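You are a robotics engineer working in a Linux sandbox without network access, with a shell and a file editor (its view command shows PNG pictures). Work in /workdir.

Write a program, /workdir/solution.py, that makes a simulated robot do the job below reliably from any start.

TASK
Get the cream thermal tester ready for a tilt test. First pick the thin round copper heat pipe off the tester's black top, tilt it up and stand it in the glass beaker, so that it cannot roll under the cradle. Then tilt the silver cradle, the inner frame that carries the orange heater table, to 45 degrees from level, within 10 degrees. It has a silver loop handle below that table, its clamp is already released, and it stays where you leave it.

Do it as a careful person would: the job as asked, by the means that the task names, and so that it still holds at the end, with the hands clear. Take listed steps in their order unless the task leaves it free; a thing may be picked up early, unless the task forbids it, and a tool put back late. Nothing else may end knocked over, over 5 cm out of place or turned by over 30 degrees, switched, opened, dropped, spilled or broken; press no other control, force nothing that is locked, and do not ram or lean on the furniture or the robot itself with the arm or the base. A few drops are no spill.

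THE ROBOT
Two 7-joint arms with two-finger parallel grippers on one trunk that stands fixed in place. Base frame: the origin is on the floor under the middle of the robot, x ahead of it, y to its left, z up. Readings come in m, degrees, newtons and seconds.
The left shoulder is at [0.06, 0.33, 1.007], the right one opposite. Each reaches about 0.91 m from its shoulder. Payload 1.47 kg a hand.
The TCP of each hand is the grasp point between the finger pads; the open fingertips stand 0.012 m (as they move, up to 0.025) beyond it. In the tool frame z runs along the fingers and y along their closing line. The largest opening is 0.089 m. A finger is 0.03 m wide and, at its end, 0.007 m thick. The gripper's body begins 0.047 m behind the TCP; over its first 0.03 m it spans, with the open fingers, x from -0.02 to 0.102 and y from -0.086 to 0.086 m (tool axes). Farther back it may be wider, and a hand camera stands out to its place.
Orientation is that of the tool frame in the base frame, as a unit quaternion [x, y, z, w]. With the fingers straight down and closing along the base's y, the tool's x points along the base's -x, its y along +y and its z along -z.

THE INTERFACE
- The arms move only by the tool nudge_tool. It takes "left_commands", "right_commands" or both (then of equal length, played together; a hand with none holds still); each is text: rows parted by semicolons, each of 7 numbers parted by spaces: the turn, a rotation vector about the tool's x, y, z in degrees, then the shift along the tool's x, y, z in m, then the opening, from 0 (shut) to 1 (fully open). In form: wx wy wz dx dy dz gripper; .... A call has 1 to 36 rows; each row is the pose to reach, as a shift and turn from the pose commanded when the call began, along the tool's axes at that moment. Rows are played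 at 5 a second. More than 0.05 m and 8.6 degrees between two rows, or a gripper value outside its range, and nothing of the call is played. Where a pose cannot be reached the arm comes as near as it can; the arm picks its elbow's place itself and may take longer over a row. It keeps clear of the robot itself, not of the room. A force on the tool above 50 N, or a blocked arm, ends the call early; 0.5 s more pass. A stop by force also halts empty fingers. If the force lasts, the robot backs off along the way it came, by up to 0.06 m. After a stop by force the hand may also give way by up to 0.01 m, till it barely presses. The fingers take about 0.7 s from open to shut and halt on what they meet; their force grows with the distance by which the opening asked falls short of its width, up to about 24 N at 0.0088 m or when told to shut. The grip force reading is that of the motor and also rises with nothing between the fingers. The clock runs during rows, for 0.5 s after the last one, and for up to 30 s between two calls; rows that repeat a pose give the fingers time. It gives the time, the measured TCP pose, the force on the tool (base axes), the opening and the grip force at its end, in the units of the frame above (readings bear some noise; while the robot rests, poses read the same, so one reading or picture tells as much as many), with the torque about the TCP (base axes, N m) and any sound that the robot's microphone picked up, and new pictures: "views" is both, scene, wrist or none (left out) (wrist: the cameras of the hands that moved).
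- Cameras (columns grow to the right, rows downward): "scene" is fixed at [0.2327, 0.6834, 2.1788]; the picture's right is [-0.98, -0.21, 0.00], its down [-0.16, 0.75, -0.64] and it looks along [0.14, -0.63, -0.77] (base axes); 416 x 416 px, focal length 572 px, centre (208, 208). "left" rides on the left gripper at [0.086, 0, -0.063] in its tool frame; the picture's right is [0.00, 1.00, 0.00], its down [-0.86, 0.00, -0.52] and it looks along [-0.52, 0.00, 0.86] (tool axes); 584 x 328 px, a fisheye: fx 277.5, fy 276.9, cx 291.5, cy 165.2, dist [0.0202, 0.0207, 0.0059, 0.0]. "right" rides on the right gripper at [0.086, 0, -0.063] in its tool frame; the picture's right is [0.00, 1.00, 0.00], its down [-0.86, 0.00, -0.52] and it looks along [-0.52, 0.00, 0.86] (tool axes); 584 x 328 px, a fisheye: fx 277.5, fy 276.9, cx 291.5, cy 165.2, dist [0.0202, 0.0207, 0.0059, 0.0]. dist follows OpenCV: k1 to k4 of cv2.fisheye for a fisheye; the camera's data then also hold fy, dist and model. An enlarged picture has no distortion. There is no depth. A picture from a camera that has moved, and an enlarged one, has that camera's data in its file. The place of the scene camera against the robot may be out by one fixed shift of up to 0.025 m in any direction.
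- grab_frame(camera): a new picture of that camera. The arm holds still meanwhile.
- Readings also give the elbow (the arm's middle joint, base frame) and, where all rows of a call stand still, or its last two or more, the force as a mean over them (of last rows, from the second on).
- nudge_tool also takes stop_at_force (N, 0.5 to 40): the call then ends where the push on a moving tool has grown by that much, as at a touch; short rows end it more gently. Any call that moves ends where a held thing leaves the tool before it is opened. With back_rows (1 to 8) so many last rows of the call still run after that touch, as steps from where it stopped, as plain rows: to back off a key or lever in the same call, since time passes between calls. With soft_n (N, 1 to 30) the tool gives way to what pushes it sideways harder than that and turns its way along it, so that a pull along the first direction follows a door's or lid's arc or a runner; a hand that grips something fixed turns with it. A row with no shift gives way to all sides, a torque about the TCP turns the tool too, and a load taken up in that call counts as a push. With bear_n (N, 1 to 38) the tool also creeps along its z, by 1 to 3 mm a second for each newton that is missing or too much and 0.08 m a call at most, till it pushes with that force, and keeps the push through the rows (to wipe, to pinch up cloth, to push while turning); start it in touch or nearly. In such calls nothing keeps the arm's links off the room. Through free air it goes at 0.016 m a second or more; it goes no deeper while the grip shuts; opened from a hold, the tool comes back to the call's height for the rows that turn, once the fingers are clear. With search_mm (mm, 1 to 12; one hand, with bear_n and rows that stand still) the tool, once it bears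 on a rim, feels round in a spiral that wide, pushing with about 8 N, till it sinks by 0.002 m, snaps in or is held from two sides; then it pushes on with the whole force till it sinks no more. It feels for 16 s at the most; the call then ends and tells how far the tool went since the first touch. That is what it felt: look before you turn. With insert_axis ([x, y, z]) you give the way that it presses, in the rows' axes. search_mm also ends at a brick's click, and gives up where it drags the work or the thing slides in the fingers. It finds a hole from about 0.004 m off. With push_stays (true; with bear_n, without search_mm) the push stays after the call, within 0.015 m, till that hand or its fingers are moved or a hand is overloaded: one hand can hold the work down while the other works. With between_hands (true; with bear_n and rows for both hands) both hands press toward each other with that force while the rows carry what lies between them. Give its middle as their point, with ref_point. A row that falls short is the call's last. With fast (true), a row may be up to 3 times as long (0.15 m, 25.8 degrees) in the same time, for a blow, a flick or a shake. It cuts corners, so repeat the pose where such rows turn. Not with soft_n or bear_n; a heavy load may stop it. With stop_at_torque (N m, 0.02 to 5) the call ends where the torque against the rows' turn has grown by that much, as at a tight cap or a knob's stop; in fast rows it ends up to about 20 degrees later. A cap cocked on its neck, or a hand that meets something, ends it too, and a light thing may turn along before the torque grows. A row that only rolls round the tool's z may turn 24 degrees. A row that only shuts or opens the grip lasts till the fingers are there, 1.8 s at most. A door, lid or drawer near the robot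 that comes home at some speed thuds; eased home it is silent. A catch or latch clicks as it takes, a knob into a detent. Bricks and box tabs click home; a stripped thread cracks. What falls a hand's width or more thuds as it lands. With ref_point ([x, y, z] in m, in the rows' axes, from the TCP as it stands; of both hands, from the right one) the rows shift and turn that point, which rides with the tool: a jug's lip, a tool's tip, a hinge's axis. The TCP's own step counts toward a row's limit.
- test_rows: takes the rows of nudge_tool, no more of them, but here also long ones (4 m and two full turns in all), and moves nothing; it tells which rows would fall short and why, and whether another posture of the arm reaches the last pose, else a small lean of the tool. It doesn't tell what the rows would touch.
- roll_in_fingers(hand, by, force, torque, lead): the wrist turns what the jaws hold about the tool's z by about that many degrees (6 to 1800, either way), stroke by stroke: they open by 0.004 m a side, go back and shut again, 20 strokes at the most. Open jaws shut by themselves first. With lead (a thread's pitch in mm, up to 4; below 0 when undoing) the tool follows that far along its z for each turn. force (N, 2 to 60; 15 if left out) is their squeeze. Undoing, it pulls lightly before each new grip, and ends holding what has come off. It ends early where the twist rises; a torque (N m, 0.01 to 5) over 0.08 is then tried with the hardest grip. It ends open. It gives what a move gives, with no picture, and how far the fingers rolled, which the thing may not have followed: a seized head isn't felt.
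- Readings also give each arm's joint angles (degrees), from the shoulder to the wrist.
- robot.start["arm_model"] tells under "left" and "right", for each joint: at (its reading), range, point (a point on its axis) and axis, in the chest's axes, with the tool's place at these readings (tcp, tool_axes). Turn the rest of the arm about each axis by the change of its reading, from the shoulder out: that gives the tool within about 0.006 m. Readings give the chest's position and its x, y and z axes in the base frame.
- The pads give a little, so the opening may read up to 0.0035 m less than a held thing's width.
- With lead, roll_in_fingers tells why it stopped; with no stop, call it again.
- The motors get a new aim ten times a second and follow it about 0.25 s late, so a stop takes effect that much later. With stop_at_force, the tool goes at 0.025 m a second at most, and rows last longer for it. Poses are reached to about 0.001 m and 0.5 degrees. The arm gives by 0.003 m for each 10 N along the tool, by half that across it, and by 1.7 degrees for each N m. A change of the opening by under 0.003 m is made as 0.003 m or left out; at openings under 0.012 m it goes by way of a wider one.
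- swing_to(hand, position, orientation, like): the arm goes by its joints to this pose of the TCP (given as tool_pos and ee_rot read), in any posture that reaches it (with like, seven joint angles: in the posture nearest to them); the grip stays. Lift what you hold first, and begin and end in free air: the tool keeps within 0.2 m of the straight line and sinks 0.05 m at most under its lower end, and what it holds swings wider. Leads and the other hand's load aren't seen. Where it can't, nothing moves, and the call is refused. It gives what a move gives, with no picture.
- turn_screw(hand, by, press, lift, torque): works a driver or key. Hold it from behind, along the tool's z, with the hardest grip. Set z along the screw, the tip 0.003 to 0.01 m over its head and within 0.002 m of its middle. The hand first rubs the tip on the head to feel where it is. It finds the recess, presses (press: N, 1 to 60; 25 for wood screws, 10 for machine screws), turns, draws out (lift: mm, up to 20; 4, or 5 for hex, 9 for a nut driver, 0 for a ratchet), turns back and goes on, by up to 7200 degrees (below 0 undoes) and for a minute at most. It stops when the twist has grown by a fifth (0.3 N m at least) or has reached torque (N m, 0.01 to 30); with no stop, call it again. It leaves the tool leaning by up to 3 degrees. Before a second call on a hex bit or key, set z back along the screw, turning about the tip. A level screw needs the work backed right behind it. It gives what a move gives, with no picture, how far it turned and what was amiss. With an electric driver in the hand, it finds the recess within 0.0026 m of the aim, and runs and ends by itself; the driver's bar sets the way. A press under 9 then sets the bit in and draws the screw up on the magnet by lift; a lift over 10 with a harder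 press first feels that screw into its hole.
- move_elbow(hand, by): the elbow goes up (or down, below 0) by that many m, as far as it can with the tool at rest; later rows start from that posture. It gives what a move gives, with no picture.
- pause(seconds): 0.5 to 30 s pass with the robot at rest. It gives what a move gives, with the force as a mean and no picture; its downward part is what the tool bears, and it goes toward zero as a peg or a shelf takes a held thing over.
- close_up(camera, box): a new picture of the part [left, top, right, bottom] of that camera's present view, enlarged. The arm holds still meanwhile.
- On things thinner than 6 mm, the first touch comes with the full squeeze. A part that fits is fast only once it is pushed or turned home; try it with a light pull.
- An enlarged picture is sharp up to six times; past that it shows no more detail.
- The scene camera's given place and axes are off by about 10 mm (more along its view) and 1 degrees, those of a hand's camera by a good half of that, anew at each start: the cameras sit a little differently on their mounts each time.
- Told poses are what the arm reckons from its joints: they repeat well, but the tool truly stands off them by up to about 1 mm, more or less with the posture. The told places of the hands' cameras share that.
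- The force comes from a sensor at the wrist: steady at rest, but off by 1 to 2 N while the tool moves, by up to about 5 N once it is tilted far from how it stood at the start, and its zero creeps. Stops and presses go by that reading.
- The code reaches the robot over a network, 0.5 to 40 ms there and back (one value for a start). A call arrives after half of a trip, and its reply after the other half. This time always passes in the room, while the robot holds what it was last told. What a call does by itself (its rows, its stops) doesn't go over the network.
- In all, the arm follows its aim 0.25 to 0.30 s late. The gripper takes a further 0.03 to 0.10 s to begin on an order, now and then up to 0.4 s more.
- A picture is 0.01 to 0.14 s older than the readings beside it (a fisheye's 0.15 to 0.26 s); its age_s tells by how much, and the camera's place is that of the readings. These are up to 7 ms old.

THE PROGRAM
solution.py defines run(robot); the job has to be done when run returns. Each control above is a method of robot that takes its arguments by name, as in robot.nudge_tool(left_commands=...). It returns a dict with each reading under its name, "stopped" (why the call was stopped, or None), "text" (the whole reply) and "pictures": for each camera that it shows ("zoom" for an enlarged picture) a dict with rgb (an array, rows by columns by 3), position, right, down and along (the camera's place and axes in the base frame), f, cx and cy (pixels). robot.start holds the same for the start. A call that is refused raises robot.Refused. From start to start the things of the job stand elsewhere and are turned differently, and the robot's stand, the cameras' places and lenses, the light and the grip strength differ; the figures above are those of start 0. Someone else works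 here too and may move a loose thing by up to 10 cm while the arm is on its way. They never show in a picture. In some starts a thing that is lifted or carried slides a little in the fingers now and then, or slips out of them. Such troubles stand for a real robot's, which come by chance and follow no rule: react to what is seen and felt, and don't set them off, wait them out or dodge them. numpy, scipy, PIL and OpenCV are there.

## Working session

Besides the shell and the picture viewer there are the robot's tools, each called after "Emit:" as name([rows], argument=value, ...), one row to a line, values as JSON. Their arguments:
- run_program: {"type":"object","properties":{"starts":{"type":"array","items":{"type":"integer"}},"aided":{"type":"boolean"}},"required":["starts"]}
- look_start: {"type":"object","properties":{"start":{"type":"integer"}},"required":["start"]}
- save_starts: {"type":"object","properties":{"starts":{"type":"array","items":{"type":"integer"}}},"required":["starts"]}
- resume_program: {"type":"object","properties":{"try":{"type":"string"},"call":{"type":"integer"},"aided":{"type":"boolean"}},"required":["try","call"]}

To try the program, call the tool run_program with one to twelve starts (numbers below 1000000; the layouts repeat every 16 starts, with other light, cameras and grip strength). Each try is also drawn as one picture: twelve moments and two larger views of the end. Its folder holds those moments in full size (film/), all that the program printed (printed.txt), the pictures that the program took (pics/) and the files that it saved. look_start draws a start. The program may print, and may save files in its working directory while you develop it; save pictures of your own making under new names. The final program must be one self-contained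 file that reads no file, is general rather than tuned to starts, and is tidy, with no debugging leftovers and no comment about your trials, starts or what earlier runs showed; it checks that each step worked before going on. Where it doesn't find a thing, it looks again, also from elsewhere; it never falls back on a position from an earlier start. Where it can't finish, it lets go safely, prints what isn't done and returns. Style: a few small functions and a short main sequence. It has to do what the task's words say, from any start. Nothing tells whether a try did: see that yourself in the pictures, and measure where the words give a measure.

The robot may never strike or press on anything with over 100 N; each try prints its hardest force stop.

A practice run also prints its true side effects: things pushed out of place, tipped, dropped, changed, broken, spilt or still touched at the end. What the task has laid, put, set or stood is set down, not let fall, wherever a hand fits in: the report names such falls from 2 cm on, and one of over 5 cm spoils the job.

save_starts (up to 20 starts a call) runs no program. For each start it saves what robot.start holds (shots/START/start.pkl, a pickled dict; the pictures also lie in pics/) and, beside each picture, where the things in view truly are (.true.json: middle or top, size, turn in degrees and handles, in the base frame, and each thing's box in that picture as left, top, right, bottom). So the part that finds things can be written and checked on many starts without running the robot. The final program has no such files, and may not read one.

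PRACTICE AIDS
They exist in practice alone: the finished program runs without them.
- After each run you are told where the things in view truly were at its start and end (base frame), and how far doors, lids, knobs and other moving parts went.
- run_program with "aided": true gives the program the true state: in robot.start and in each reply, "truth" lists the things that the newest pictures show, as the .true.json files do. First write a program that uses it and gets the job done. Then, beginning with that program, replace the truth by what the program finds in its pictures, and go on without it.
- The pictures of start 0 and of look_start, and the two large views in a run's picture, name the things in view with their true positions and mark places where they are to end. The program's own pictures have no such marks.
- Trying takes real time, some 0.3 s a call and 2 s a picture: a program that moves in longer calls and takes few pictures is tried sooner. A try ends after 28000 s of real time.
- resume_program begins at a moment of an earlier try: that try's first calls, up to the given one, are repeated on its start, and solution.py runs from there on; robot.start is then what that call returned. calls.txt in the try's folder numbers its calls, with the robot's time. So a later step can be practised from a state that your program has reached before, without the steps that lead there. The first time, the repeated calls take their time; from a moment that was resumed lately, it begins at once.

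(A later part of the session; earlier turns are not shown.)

View /workdir/v/m.png

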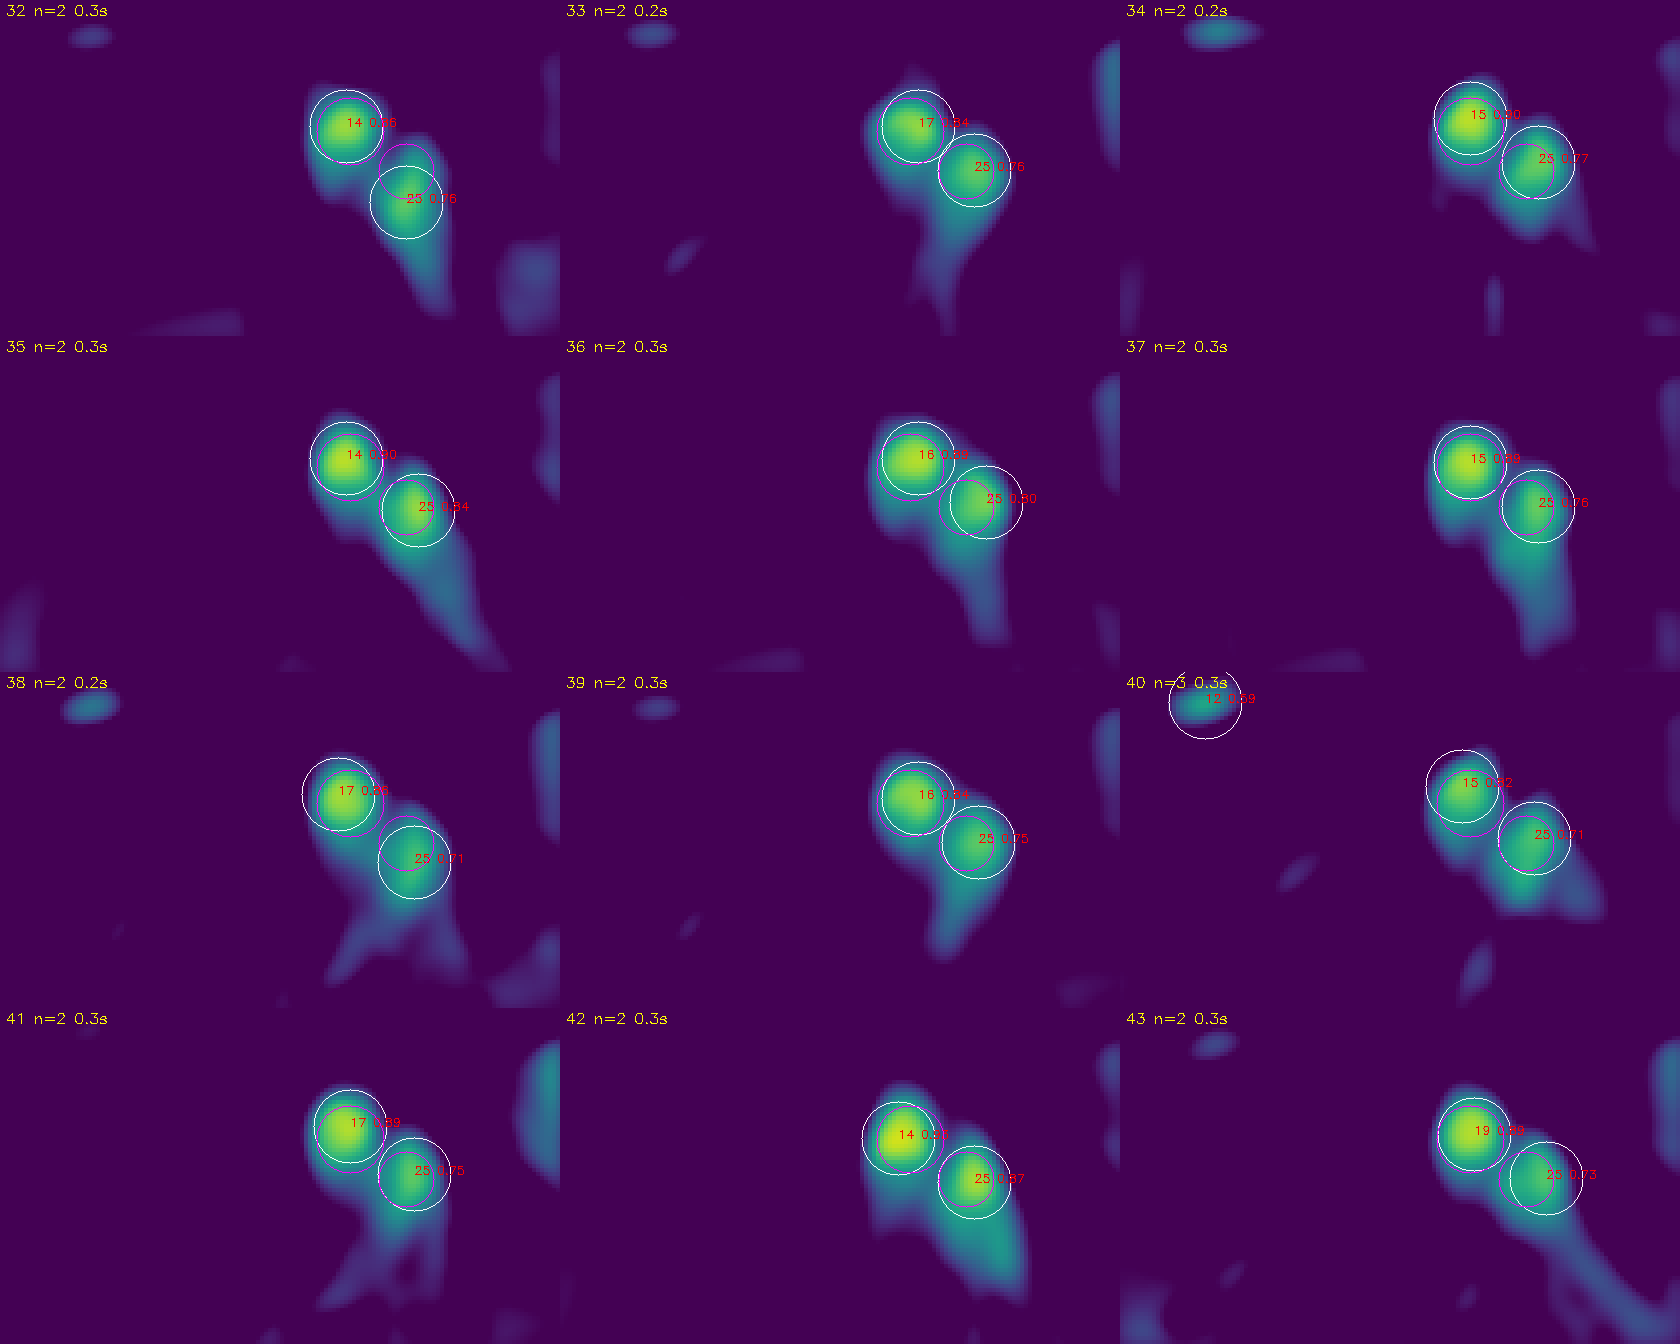

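```bash
cd /workdir/dev; ls; wc -l p*.py; cat p1_geom.py p2_motion.py
```

```text
__pycache__
aid1.py
base.py
data.py
ex1.py
ex2.py
ex3.py
ex4.py
ex5.py
ex6.py
ex7.py
load.py
mont.py
off.py
off2.py
p1_geom.py
p2_motion.py
p3a.py
p3b.py
p3c.py
p4_task.py
quiet.py
spy.py
t1.py
t2.py
tri.py
tv1.py
tv2.py
tv3.py
tv4.py
tv5.py
tv6.py
tv7.py
   84 p1_geom.py
  222 p2_motion.py
   91 p3a.py
   45 p3b.py
   19 p3c.py
   65 p4_task.py
  526 total
"""Stand the heat pipe in the beaker, then tilt the tester's cradle to 45 degrees."""
from itertools import product

import cv2
import numpy as np
from scipy import ndimage
from scipy.signal import fftconvolve
from scipy.sparse.csgraph import dijkstra
from scipy.spatial.distance import cdist
from scipy.spatial.transform import Rotation

RNG = np.random.default_rng(0)
X, Y, Z = np.eye(3)

# The tester's frame: origin on its top under the cradle's middle, x to its back, y along the tilt axis.
TOP_HEIGHT = 0.911
PIVOT = np.array([0, 0, 0.369])
HANDLE = np.array([-0.123, 0.005, 0.227])
STOP_BUTTON = np.array([-0.162, -0.405, 0.024])
STRIP_EDGE = -0.119
TALLEST = 0.25
TESTER_BOXES = [((-0.23, -0.95, -0.9), (0.6, 0.24, 0)),            # cabinet
                ((-0.085, -0.2, 0), (0.13, 0.2, 0.016)),           # base plate
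                ((-0.075, -0.168, 0), (0.075, 0.22, 0.45)),        # uprights and clamp
                ((-0.18, -0.425, 0), (-0.144, -0.385, 0.03)),      # emergency stop
                ((-0.25, -1.5, -0.9), (0.6, -0.93, 0.4))]          # chiller
CRADLE_BOXES = [((-0.085, -0.14, 0.25), (0.085, 0.14, 0.68)),      # frame and ram
                ((-0.12, -0.09, 0.36), (-0.085, 0.08, 0.41)),      # hoses
                ((-0.087, -0.075, 0.14), (0.085, 0.12, 0.25)),     # lower frame
                ((-0.02, 0, 0.03), (0.02, 0.05, 0.14))]            # lifting screw
HANDLE_BOX = ((-0.13, -0.055, 0.218), (-0.085, 0.062, 0.265))
PIPE_LENGTH, PIPE_RADIUS = 0.16, 0.004
BEAKER_RADIUS, BEAKER_HEIGHT = 0.0355, 0.095

# The robot: its stand as boxes in the base frame, a hand as balls (x, y, z, radius) in the tool frame.
STAND_BOXES = [((-0.16, -0.5, 0), (0.19, 0.5, 0.74)), ((-0.125, -0.04, 0.7), (-0.045, 0.04, 1.55)),
               ((-0.14, -0.14, 1.5), (0.01, 0.14, 1.62))]
HAND_BALLS = [(0, 0.017, 0, 0.017), (0, -0.017, 0, 0.017), (0, 0.017, -0.028, 0.02), (0, -0.017, -0.028, 0.02),
              (0, 0.048, -0.058, 0.022), (0, -0.048, -0.058, 0.022), (0, 0.02, -0.072, 0.03),
              (0, -0.02, -0.072, 0.03), (0, 0.022, -0.105, 0.036), (0, -0.022, -0.105, 0.036),
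              (0, 0.013, -0.14, 0.04), (0, -0.013, -0.14, 0.04), (0, 0, -0.178, 0.05),
              (0.095, 0, -0.08, 0.024), (0.062, 0, -0.105, 0.016), (-0.042, 0, -0.1, 0.028)]
FINGER_REACH = 0.025
OPEN = 0.4


class Failed(Exception):
    """A step could not be done."""


# ---------------------------------------------------------------- geometry

def unit(v):
    return v / np.linalg.norm(v, axis=-1, keepdims=True)


def frame(x, z, origin):
    """The pose at origin with this z axis, and its x axis as near to x as that allows."""
    z = unit(np.asarray(z, float))
    y = unit(np.cross(z, x))
    return np.vstack([np.c_[np.cross(y, z), y, z, origin], [0, 0, 0, 1]])


def shift(v):
    return frame(X, Z, v)


def turn(axis, degrees, about=(0, 0, 0)):
    r = Rotation.from_rotvec(np.radians(degrees) * axis).as_matrix()
    return frame(r[:, 0], r[:, 2], about - r @ about)


def apply(pose, points):
    return np.asarray(points) @ pose[:3, :3].T + pose[:3, 3]


def heading(degrees):
    a = np.radians(degrees)
    return np.stack([np.cos(a), np.sin(a), 0 * a], -1)


HAND_CAMERA = frame(Y, (-0.517, 0, 0.856), (0.086, 0, -0.063))


# ---------------------------------------------------------------- arms and obstacles

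class Arm:
    """One arm's kinematics, with its body as balls. Joint angles are in radians, one posture a row."""

    def __init__(self, start, side):
        model = start["arm_model"][side]
        chest = frame(start["chest axes"][0], start["chest axes"][2], start["chest position"])
        self.side, self.grip = side, OPEN
        self.zero = np.radians(model["at"])
        self.low, self.high = np.radians(model["range"]).T + [[0.06], [-0.06]]
        self.points = p = apply(chest, model["point"])
        self.axes = a = unit(np.array(model["axis"])) @ chest[:3, :3].T
        self.rest = chest @ frame(model["tool_axes"][0], model["tool_axes"][2], model["tcp"])
        self.twists = np.zeros((7, 4, 4))
        self.twists[:, :3, :3] = np.cross(np.eye(3), a[:, None])
        self.twists[:, :3, 3] = np.cross(p, a)
        upper = unit(p[2] - p[0])
        root = p[4] + a[4] * ((p[3] - p[4]) @ a[4])
        fore = unit(p[4] - root)
        links = [(0, p[0] - 0.2 * Z, p[0], 0.065, 3), (2, p[0] + 0.1 * upper, p[2], 0.06, 4),
                 (1, p[0] + 0.075 * a[1], p[0] + 0.075 * a[1] + 0.12 * upper, 0.06, 2),
                 (3, p[3], root + 0.1 * fore, 0.06, 2),
                 (3, p[3] - 0.075 * a[3], root + 0.07 * fore - 0.06 * a[3], 0.055, 2),
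                 (4, root + 0.15 * fore, p[4] - 0.13 * fore, 0.05, 2),
                 (4, p[4] - 0.12 * fore - 0.05 * a[5], p[4] - 0.07 * a[5], 0.048, 3),
                 (5, p[4], p[6] - 0.06 * self.rest[:3, 2], 0.052, 3)]
        self.body = np.array([(k, *c, r) for k, u, v, r, n in links for c in np.linspace(u, v, n)])
        self.carry([])
        self.read(start)

    def read(self, reply):
        self.q = np.radians(reply[self.side + "_joint angles"])
        r = Rotation.from_quat(reply[self.side + "_ee_rot"]).as_matrix()
        self.tool = frame(r[:, 0], r[:, 2], reply[self.side + "_tool_pos"])
        self.opening = reply[self.side + "_opening"]

    def carry(self, balls):
        """Count these balls, given in the tool frame, as part of the hand."""
        hand = np.array(HAND_BALLS + list(balls))
        balls = np.r_[self.body, np.c_[np.full(len(hand), 6), apply(self.rest, hand[:, :3]), hand[:, 3]]]
        self.link, self.centres, self.radii = balls[:, 0].astype(int), balls[:, 1:4], balls[:, 4]

    def links(self, q):
        d = (np.atleast_2d(q) - self.zero)[..., None, None]
        poses = np.eye(4) + np.sin(d) * self.twists + (1 - np.cos(d)) * (self.twists @ self.twists)
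        for k in range(1, 7):
            poses[:, k] = poses[:, k - 1] @ poses[:, k]
        return poses

    def tools(self, q):
        return self.links(q)[:, 6] @ self.rest

    def balls(self, q):
        poses = self.links(q)[:, self.link]
        return np.einsum("nkij,kj->nki", poses[..., :3, :3], self.centres) + poses[..., :3, 3]

    def solve(self, goals, q, rounds):
        """The postures near q that reach the goals, and which of them do."""
        for _ in range(rounds):
            poses = self.links(q)
            tool = poses[:, 6] @ self.rest
            spin = Rotation.from_matrix(goals[:, :3, :3] @ tool[:, :3, :3].transpose(0, 2, 1)).as_rotvec()
            error = np.c_[goals[:, :3, 3] - tool[:, :3, 3], 0.3 * spin]
            axes = np.einsum("nkij,kj->nki", poses[..., :3, :3], self.axes)
            points = np.einsum("nkij,kj->nki", poses[..., :3, :3], self.points) + poses[..., :3, 3]
            jac = np.concatenate([np.cross(axes, tool[:, None, :3, 3] - points), 0.3 * axes], 2)
            step = (jac @ np.linalg.solve(jac.transpose(0, 2, 1) @ jac + 2e-4 * np.eye(6), error[..., None]))[..., 0]
            q = np.clip(q + step / np.maximum(1, 2 * np.abs(step).max(1, keepdims=True)), self.low, self.high)
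        return q, np.linalg.norm(error, axis=1) < 5e-4


def box_gap(points, pose, boxes):
    """Distance from each point to the nearest of the boxes, which are given in that frame."""
    low, high = np.array(boxes).transpose(1, 0, 2)
    local = apply(np.linalg.inv(pose), points)[..., None, :]
    return np.linalg.norm(local - np.clip(local, low, high), axis=-1).min(-1)


class Cell:
    """The robot, what is known of the things around it, and moves that keep clear of them."""

    def __init__(self, robot):
        self.robot = robot
        self.arms = [Arm(robot.start, side) for side in ("left", "right")]
        self.tester = self.beaker = self.pipe = None
        self.clutter = np.zeros((0, 4))
        self.tilt, self.avoid_handle = 0.0, True

    def other(self, arm):
        return self.arms[arm is self.arms[0]]

    def cradle(self, tilt):
        return self.tester @ turn(Y, tilt, PIVOT)

    def fixed_gap(self, points, tilt=0.0):
        """Distance from points to the stand, the tester and the loose things beside the beaker."""
        gap = box_gap(points, np.eye(4), STAND_BOXES)
        if self.tester is not None:
            cradle = CRADLE_BOXES + [HANDLE_BOX] * self.avoid_handle
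            gap = np.minimum.reduce([gap, box_gap(points, self.tester, TESTER_BOXES),
                                     box_gap(points, self.cradle(self.tilt + tilt), cradle)])
        return np.minimum(gap, column_gap(points, self.clutter))

    def gaps(self, arm, q, tilt=0.0, entering=False):
        """For each posture, the room around each ball of the arm that can move."""
        balls, other = arm.balls(q), self.other(arm)
        gap = self.fixed_gap(balls, tilt)
        if self.beaker is not None:
            own = len(arm.body) + len(HAND_BALLS) if entering else None
            column = [(*self.beaker[:2], BEAKER_RADIUS, self.beaker[2])]
            gap[:, :own] = np.minimum(gap[:, :own], column_gap(balls[:, :own], column))
        apart = cdist(balls.reshape(-1, 3), other.balls(other.q)[0]) - other.radii - 0.02
        gap = np.minimum(gap, apart.min(1).reshape(gap.shape))
        near, far = arm.link <= 2, arm.link >= 5
        folded = np.linalg.norm(balls[:, far, None] - balls[:, None, near], axis=-1) - arm.radii[near]
        gap[:, far] = np.minimum(gap[:, far], folded.min(2))
        return (gap - arm.radii)[:, arm.link > 1]

    def options(self, arm, routes, costs=0, tilts=None):
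        """Ways to follow one of the routes (rows of tool poses), best first, as (cost, route, first posture)."""
        routes = np.asarray(routes)
        index = np.repeat(np.arange(len(routes)), min(60, 2400 // len(routes)))
        seeds = RNG.uniform(arm.low, arm.high, (len(index), 7))
        seeds = arm.q + (seeds - arm.q) * RNG.uniform(0, 1, (len(index), 1))
        q, good = arm.solve(routes[index, 0], seeds, 30)
        index, q, first = index[good], q[good], q[good]
        cost = (costs + np.zeros(len(routes)))[index] + 0.25 * np.linalg.norm(q - arm.q, axis=1)
        for k in range(routes.shape[1]):
            if len(index) == 0:
                return []
            last = q
            q, good = arm.solve(routes[index, k], q, 8)
            gaps = self.gaps(arm, q, tilts[k] if tilts else 0.0, entering=k > 0)
            slack = np.minimum(q - arm.low, arm.high - q)
            cost = cost + (1500 * (np.maximum(0.05 - gaps, 0) ** 2).sum(1) + np.abs(q - last).max(1)
                           + 8 * (np.maximum(0.45 - slack, 0) ** 2).sum(1)) / routes.shape[1]
            good &= (gaps.min(1) > (0.004 if k else 0.015)) & (np.abs(q - last).max(1) < 1.0)
            index, q, first, cost = index[good], q[good], first[good], cost[good]
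        return [(cost[k], routes[index[k]], first[k]) for k in np.argsort(cost)]

    def find_way(self, arm, goal):
        """Postures that lead from the arm's present one to the goal, by a lazily checked road map."""
        margin = min(0.03, self.gaps(arm, [arm.q, goal]).min() - 0.003)
        nodes = arm.q + (goal - arm.q) * RNG.uniform(-0.1, 1.1, (500, 1))
        nodes = np.clip(nodes + RNG.normal(size=(500, 7)) * RNG.uniform(0.1, 0.9, (500, 1)), arm.low, arm.high)
        nodes = np.r_[[arm.q, goal], nodes[self.gaps(arm, nodes).min(1) > 0.04][:200]]
        graph = cdist(nodes, nodes) + 0.1
        for _ in range(400):
            before = dijkstra(graph, indices=1, return_predecessors=True)[1]
            if before[0] < 0:
                break
            path = [0]
            while path[-1] != 1:
                path.append(before[path[-1]])
            blocked = [(a, b) for a, b in zip(path, path[1:]) if self.gaps(
                arm, np.linspace(nodes[a], nodes[b], 3 + int(graph[a, b] / 0.06))).min() < margin]
            if not blocked:
                return np.concatenate([np.linspace(nodes[a], nodes[b], 2 + int(graph[a, b] / 0.9))[1:]
                                       for a, b in zip(path, path[1:])])
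            for a, b in blocked:
                graph[a, b] = graph[b, a] = 0
        return None

    def call(self, name, **arguments):
        reply = getattr(self.robot, name)(**arguments)
        for arm in self.arms:
            arm.read(reply)
        return reply

    def swing(self, arm, way):
        """Follow the postures; True if the arm got through."""
        for q, tool in zip(way, arm.tools(way)):
            try:
                reply = self.call("swing_to", hand=arm.side, position=tool[:3, 3].tolist(), like=np.degrees(q).tolist(),
                                  orientation=Rotation.from_matrix(tool[:3, :3]).as_quat().tolist())
            except self.robot.Refused:
                return False
            if reply["stopped"]:
                return False
        return True

    def approach(self, arm, routes, costs=0, tilts=None):
        """Bring the arm to the beginning of the best of the routes, and return that route."""
        for attempt in range(8):
            for _, route, q in self.options(arm, routes, costs, tilts)[attempt:attempt + 1]:
                way = self.find_way(arm, q)
                if way is not None and self.swing(arm, way):
                    return route
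        raise Failed("the %s arm finds no clear way" % arm.side)

    def move(self, arm, poses, step=0.02, **limits):
        """Take the tool through the poses along straight lines; returns why it stopped, or None."""
        path, last = [], arm.tool
        for pose in poses:
            spin = Rotation.from_matrix(last[:3, :3].T @ pose[:3, :3]).as_rotvec()
            way = pose[:3, 3] - last[:3, 3]
            count = 1 + int(max(np.linalg.norm(way) / step, np.linalg.norm(spin) / 0.1))
            path += [shift(way * k / count) @ last @ turn(spin, np.degrees(k / count)) for k in range(1, count + 1)]
            last = pose
        for k in range(0, len(path), 36):
            rows = [np.r_[Rotation.from_matrix(p[:3, :3]).as_rotvec(degrees=True), p[:3, 3], arm.grip]
                    for p in np.linalg.inv(arm.tool) @ path[k:k + 36]]
            text = ";".join(" ".join("%.5f" % v for v in row) for row in rows)
            stopped = self.call("nudge_tool", **{arm.side + "_commands": text}, **limits)["stopped"]
            if stopped:
                return stopped
        return None

    def set_grip(self, arm, grip):
        arm.grip = grip
        self.call("nudge_tool", **{arm.side + "_commands": ";".join(["0 0 0 0 0 0 %.3f" % grip] * 3)})


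def column_gap(points, columns):
    """Distance from each point to the nearest upright cylinder (x, y, radius, top)."""
    columns = np.reshape(columns, (-1, 4))
    aside = np.linalg.norm(points[..., None, :2] - columns[:, :2], axis=-1) - columns[:, 2]
    above = points[..., None, 2] - columns[:, 3]
    return np.hypot(np.maximum(aside, 0), np.maximum(above, 0)).min(-1, initial=1.0)
```

```bash
cd /workdir/dev; cat p3a.py p3b.py p3c.py p4_task.py
```

```text
# ---------------------------------------------------------------- seeing

def project(picture, points):
    """The column and row at which a picture shows each point."""
    x, y, z = ((points - picture["position"]) @ picture[axis] for axis in ("right", "down", "along"))
    if picture.get("model") == "fisheye":
        r = np.hypot(x, y) + 1e-9
        angle = np.arctan2(r, z)
        scale = angle * np.polyval([*picture["dist"][::-1], 1], angle ** 2) / r
    else:
        scale = 1 / np.maximum(z, 1e-6)
    return picture["cx"] + picture["f"] * x * scale, picture["cy"] + picture.get("fy", picture["f"]) * y * scale


def behind_fingers(picture, points):
    """Which points the fingers hide from the camera on their hand."""
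    eye, half = HAND_CAMERA[:3, 3], picture["opening"] / 2
    x, y, z = np.moveaxis(apply(np.linalg.inv(picture["tool"]), points) - eye, -1, 0)
    tips = FINGER_REACH + 0.003 - 150 * half ** 3 - eye[2]
    near, far = ((eye[0] + side) / np.maximum(-x, 1e-6) for side in (-0.015, 0.015))
    far = np.minimum(far, tips / np.maximum(z, 1e-6))
    return (near < np.minimum(far, 1)) & (far * abs(y) > half - 0.004) & (near * abs(y) < half + 0.016 + 0.5 * (tips - near * z))


def colours(picture, points):
    """The logarithms of red, green and blue at the points; NaN where the picture does not show them."""
    column, row = (np.reshape(v, (-1, points.shape[-2])).astype(np.float32) for v in project(picture, points))
    image = np.log(picture["rgb"].astype(np.float32) + 40)
    values = cv2.remap(image, column, row, cv2.INTER_LINEAR, borderValue=(np.nan,) * 3).reshape(points.shape)
    if "tool" in picture:
        values[behind_fingers(picture, points)] = np.nan
    return np.moveaxis(values, -1, 0)


def grid(pose, xs, ys, step):
    """Points over a rectangle in the x-y plane of the pose."""
    x, y = np.meshgrid(np.arange(*xs, step), np.arange(*ys, step), indexing="ij")
    return apply(pose, np.stack([x, y, 0 * x], -1))


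def peaks(score, count, size):
    """Indices of the highest local maxima."""
    spots = np.argwhere(score == ndimage.maximum_filter(score, size))
    return [tuple(k) for k in spots[np.argsort(-score[tuple(spots.T)])[:count]]]


def climb(score, guess, steps):
    """The three numbers near the guess at which the score, a function of rows of them, is highest, and that score."""
    for scale in (1, 1, 0.5, 0.25):
        tries = guess + scale * np.array(steps) * list(product((0, -1, 1, -2, 2), repeat=3))
        values = score(tries)
        guess = tries[values.argmax()]
    return guess, values.max()


def tester_pose(x, y, yaw):
    """The tester's frame for its stop button at x, y."""
    return frame(heading(yaw), Z, (x, y, TOP_HEIGHT)) @ shift(-STOP_BUTTON * (X + Y))


def tester_fit(picture, places):
    """How well a picture shows the red stop button and the cream strip's edge for each place: two values up to 1."""
    def at(points):
        return colours(picture, np.array([apply(pose, points) for pose in poses]))

    poses = [tester_pose(*place) for place in places]
    ring = heading(np.arange(0, 360, 15))
    cap, around = (at(STOP_BUTTON + radius * ring) for radius in (0.016, 0.026))
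    red = np.clip(cap[0] - cap[1], 0, 1) - np.clip(around[0] - around[1], 0, 1)
    edge = np.linspace((STRIP_EDGE, -0.9, 0), (STRIP_EDGE, 0.2, 0), 110)
    step = sum(np.clip(at(edge - d * X)[1] - at(edge + d * X)[1], -0.7, 0.7) for d in (0.002, 0.005, 0.01)) / 2.1
    return np.nan_to_num(red).mean(1), np.nan_to_num(step).sum(1) / np.maximum(np.isfinite(step).sum(1), 60)


def find_tester(pictures):
    """The tester's frame, or None if no picture shows its stop button and strip."""
    points = grid(shift((TOP_HEIGHT + STOP_BUTTON[2]) * Z), (0.1, 1.1), (-1.0, 0.8), 0.003)
    best, guess = 0.25, None
    for picture in pictures:
        r, g, _ = np.nan_to_num(colours(picture, points))
        red = np.clip(r - g, 0, 1)
        for spot in peaks(ndimage.gaussian_filter(red, 3) - ndimage.gaussian_filter(red, 8), 6, 15):
            places = [(*points[spot][:2], yaw) for yaw in range(-90, 91)]
            fit = np.minimum(*tester_fit(picture, places))
            if fit.max() > best:
                best, guess = fit.max(), places[fit.argmax()]
    if guess is None:
        return None
    place, _ = climb(lambda places: sum(sum(tester_fit(picture, places)) for picture in pictures), guess, (0.004, 0.004, 0.6))
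    return tester_pose(*place)


def pipe_fit(picture, ends, nearness=0):
    """How well a picture shows a copper line between each pair of ends: up to 0.7, and 0 where it is hidden."""
    points = np.linspace(ends[:, 0], ends[:, 1], 48, axis=1)
    rays = points - picture["position"]
    across = unit(np.cross((ends[:, 1] - ends[:, 0])[:, None], rays))
    left, *middle, right = (-np.diff(colours(picture, points + d * across), axis=0)
                            for d in (-0.01, -0.0025, 0, 0.0025, 0.01))
    tint = (np.mean(middle, 0) + np.max(middle, 0)) / 2
    red, yellow = tint - np.fmax(left, right)
    copper = np.minimum.reduce([red, tint[0], 2 * red - yellow + 0.05, 3 * yellow - red + 0.1]) - 0.025
    evidence = np.nan_to_num(np.tanh(np.maximum(copper, 0) / 0.07) - 0.3)
    return (evidence / np.linalg.norm(rays, axis=-1) ** nearness).mean(1)


def find_pipe(picture, plane, xs, ys):
    """The ends of the pipe if it lies within a rectangle of the plane, and how well they fit the picture."""
    def ends(places):
        half = PIPE_LENGTH / 2 * heading(places[:, 2])
        return apply(plane, (places * (X + Y))[:, None] + np.stack([-half, half], 1))

    spots = grid(np.eye(4), xs, ys, 0.002)
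    red = np.subtract(*colours(picture, apply(plane, spots))[:2])
    red = np.nan_to_num(red, nan=1)
    thin = ndimage.gaussian_filter(red - ndimage.grey_opening(red, 9), 1)
    places = np.array([(*spots[k][:2], a) for k in peaks(thin, 200, 5) for a in range(0, 180, 3)])
    place, _ = climb(lambda p: pipe_fit(picture, ends(p)), places[pipe_fit(picture, ends(places)).argmax()],
                     (0.003, 0.003, 1.5))
    slid = ends(place + np.outer(np.arange(-0.06, 0.06, 0.002), heading(place[2])))
    best = slid[pipe_fit(picture, slid, nearness=2).argmax()]
    return best, pipe_fit(picture, best[None])[0]


def ring_fit(picture, points, radius):
    """For each point of a level grid, how well the picture's edges follow a circle around it: up to 1."""
    step = np.linalg.norm(points[0, 1] - points[0, 0])
    grey = colours(picture, points).mean(0)
    along, across = np.nan_to_num(np.gradient(ndimage.gaussian_filter(grey, 0.7)))
    edges = (along + 1j * across) ** 2
    edges /= np.abs(edges) + EPS ** 2
    offsets = np.arange(-int(radius / step) - 4, int(radius / step) + 5) * step
    spokes = offsets[:, None] + 1j * offsets
    ring = np.exp(-((np.abs(spokes) - radius) / WID) ** 2)
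    return fftconvolve(edges, ring * np.exp(-2j * np.angle(spokes)) / ring.sum(), "same").real

def find_clutter(pictures, tester):
    """Columns (x, y, radius, top) around the pale, tall things that stand on the black top."""
    ground = grid(tester, (STRIP_EDGE, 0.3), (-0.9, -0.2), 0.005)
    strip = grid(tester, (STRIP_EDGE - 0.06, STRIP_EDGE - 0.02), (-0.9, 0.2), 0.02)
    heights, votes = np.arange(0, TALLEST, 0.01), []
    for picture in pictures:
        dark, light = (np.nanmedian(colours(picture, points).max(0)) for points in (ground, strip))
        points = ground[:, :, None] + np.outer(heights, Z)
        points[:, :, 0] += 0.058 * unit((picture["position"] - ground) * (X + Y))
        votes.append(np.nan_to_num(np.clip(5 * (colours(picture, points).max(0) - dark) / (light - dark) - 2, -1, 1)))
    votes = np.sum(votes, 0) / np.maximum(np.count_nonzero(votes, 0), 2)
    standing = ndimage.gaussian_filter(0.7 * votes[..., 1:11].mean(2) - 0.3 * votes[..., 0], 2.5, mode="constant")
    global DBG; DBG = standing.copy()
    columns = []
    for k in peaks(standing, 4, 15):
        if standing[k] > 0.55:
            axis = votes[np.linalg.norm(ground - ground[k], axis=-1) < 0.012].mean(0)
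            columns.append((*ground[k][:2], 0.047, TOP_HEIGHT + heights[11:][axis[11:] < -0.3].min(initial=TALLEST), standing[k]))
    return np.reshape(columns, (-1, 5))
# ---------------------------------------------------------------- the steps

def park(cell, arm):
    """Take an idle arm out to its own side."""
    side = np.sign(arm.points[0, 1])
    poses = [[frame(heading(180 + side * a), -Z, arm.points[0] + 0.38 * heading(side * a) + height * Z)]
             for a in (50, 70, 90, 110) for height in (0.2, 0.3)]
    cell.approach(arm, poses, np.repeat([0.6, 0.2, 0, 0.2], 2))


def view(cell, arm, target, distances, elevations, azimuths=range(0, 360, 45), rolls=(0, 90, 180, 270)):
    """Aim the arm's camera at the target from a place with a clear line of sight; earlier choices are preferred."""
    poses, costs = [], []
    for (rank, distance), elevation, azimuth in product(enumerate(distances), elevations, azimuths):
        eye = target + distance * (np.sin(np.radians(elevation)) * Z + np.cos(np.radians(elevation)) * heading(azimuth))
        sight = cell.fixed_gap(np.linspace(target + 0.03 * Z, eye, 12)[2:]).min()
        for roll in rolls:
            camera = frame(heading(azimuth + 90 + roll), target - eye, eye) @ turn(X, -8)
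            poses.append([camera @ np.linalg.inv(HAND_CAMERA)])
            costs.append(0.5 * rank + abs(elevation - elevations[0]) / 25 + 60 * max(0.05 - sight, 0))
    cell.approach(arm, poses, np.array(costs))


def grasp_routes(pipe):
    """Ways to take the pipe near one end with the fingertips: from above it down to it."""
    routes, costs = [], []
    for (near, far), stub, lean, camera_side in product(
            (pipe, pipe[::-1]), (0.03, 0.02, 0.045), (0, 7, -7, 14, -14, 22, -22), (-1, 1)):
        along = unit(far - near)
        tips = near + stub * along + (0.015 * abs(np.sin(np.radians(lean))) - PIPE_RADIUS) * Z
        grasp = frame(camera_side * along, -Z, tips) @ turn(Y, lean) @ shift(-FINGER_REACH * Z)
        routes.append([grasp @ shift(-back * Z) for back in (0.12, 0.06, 0.003)])
        costs.append(0.8 * (camera_side > 0) + (lean / 10) ** 2 + 40 * abs(0.03 - stub))
    return np.array(routes), np.array(costs)


def insert_routes(beaker, held):
    """Ways to lower the held pipe (its top and tip in the tool frame) into the beaker, leaning as it will rest."""
    routes, costs = [], []
    in_hand = frame(Z, held[1] - held[0], held[1])
    for azimuth in range(0, 360, 15):
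        for lean in (18, 10):
            down = -np.cos(np.radians(lean)) * Z - np.sin(np.radians(lean)) * heading(azimuth)
            middle = beaker - BEAKER_HEIGHT / 2 * Z
            pipe = frame(heading(azimuth), down, middle + down * (BEAKER_HEIGHT / 2 - 0.004) / -down[2])
            routes.append([shift(-back * down) @ pipe @ np.linalg.inv(in_hand) for back in (0.13, 0.065, 0)]
                          + [pipe @ np.linalg.inv(in_hand) @ shift(-0.06 * Z)])
            costs.append((18 - lean) / 16)
    return np.array(routes), np.array(costs)


HANDLE_TILTS = [0, 0, 15, 30, 45, 45]


def handle_routes(cell):
    """Ways to take the handle's bar between the pads, swing it up with the cradle and back off."""
    routes, costs = [], []
    for yaw in (0, 15, -15, 30, -30):
        for pitch in (0, -15, 15):
            for roll in (1, -1):
                grasp = shift(HANDLE) @ turn(Y, pitch) @ turn(Z, yaw) @ frame(roll * Y, X, (-0.006, 0, 0))
                backs = (0.07, 0, 0, 0, 0, 0.07)
                routes.append([cell.cradle(cell.tilt + t) @ grasp @ shift(-b * Z) for t, b in zip(HANDLE_TILTS, backs)])
                costs.append(abs(yaw) / 40 + abs(pitch) / 40)
    return np.array(routes), np.array(costs)
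```

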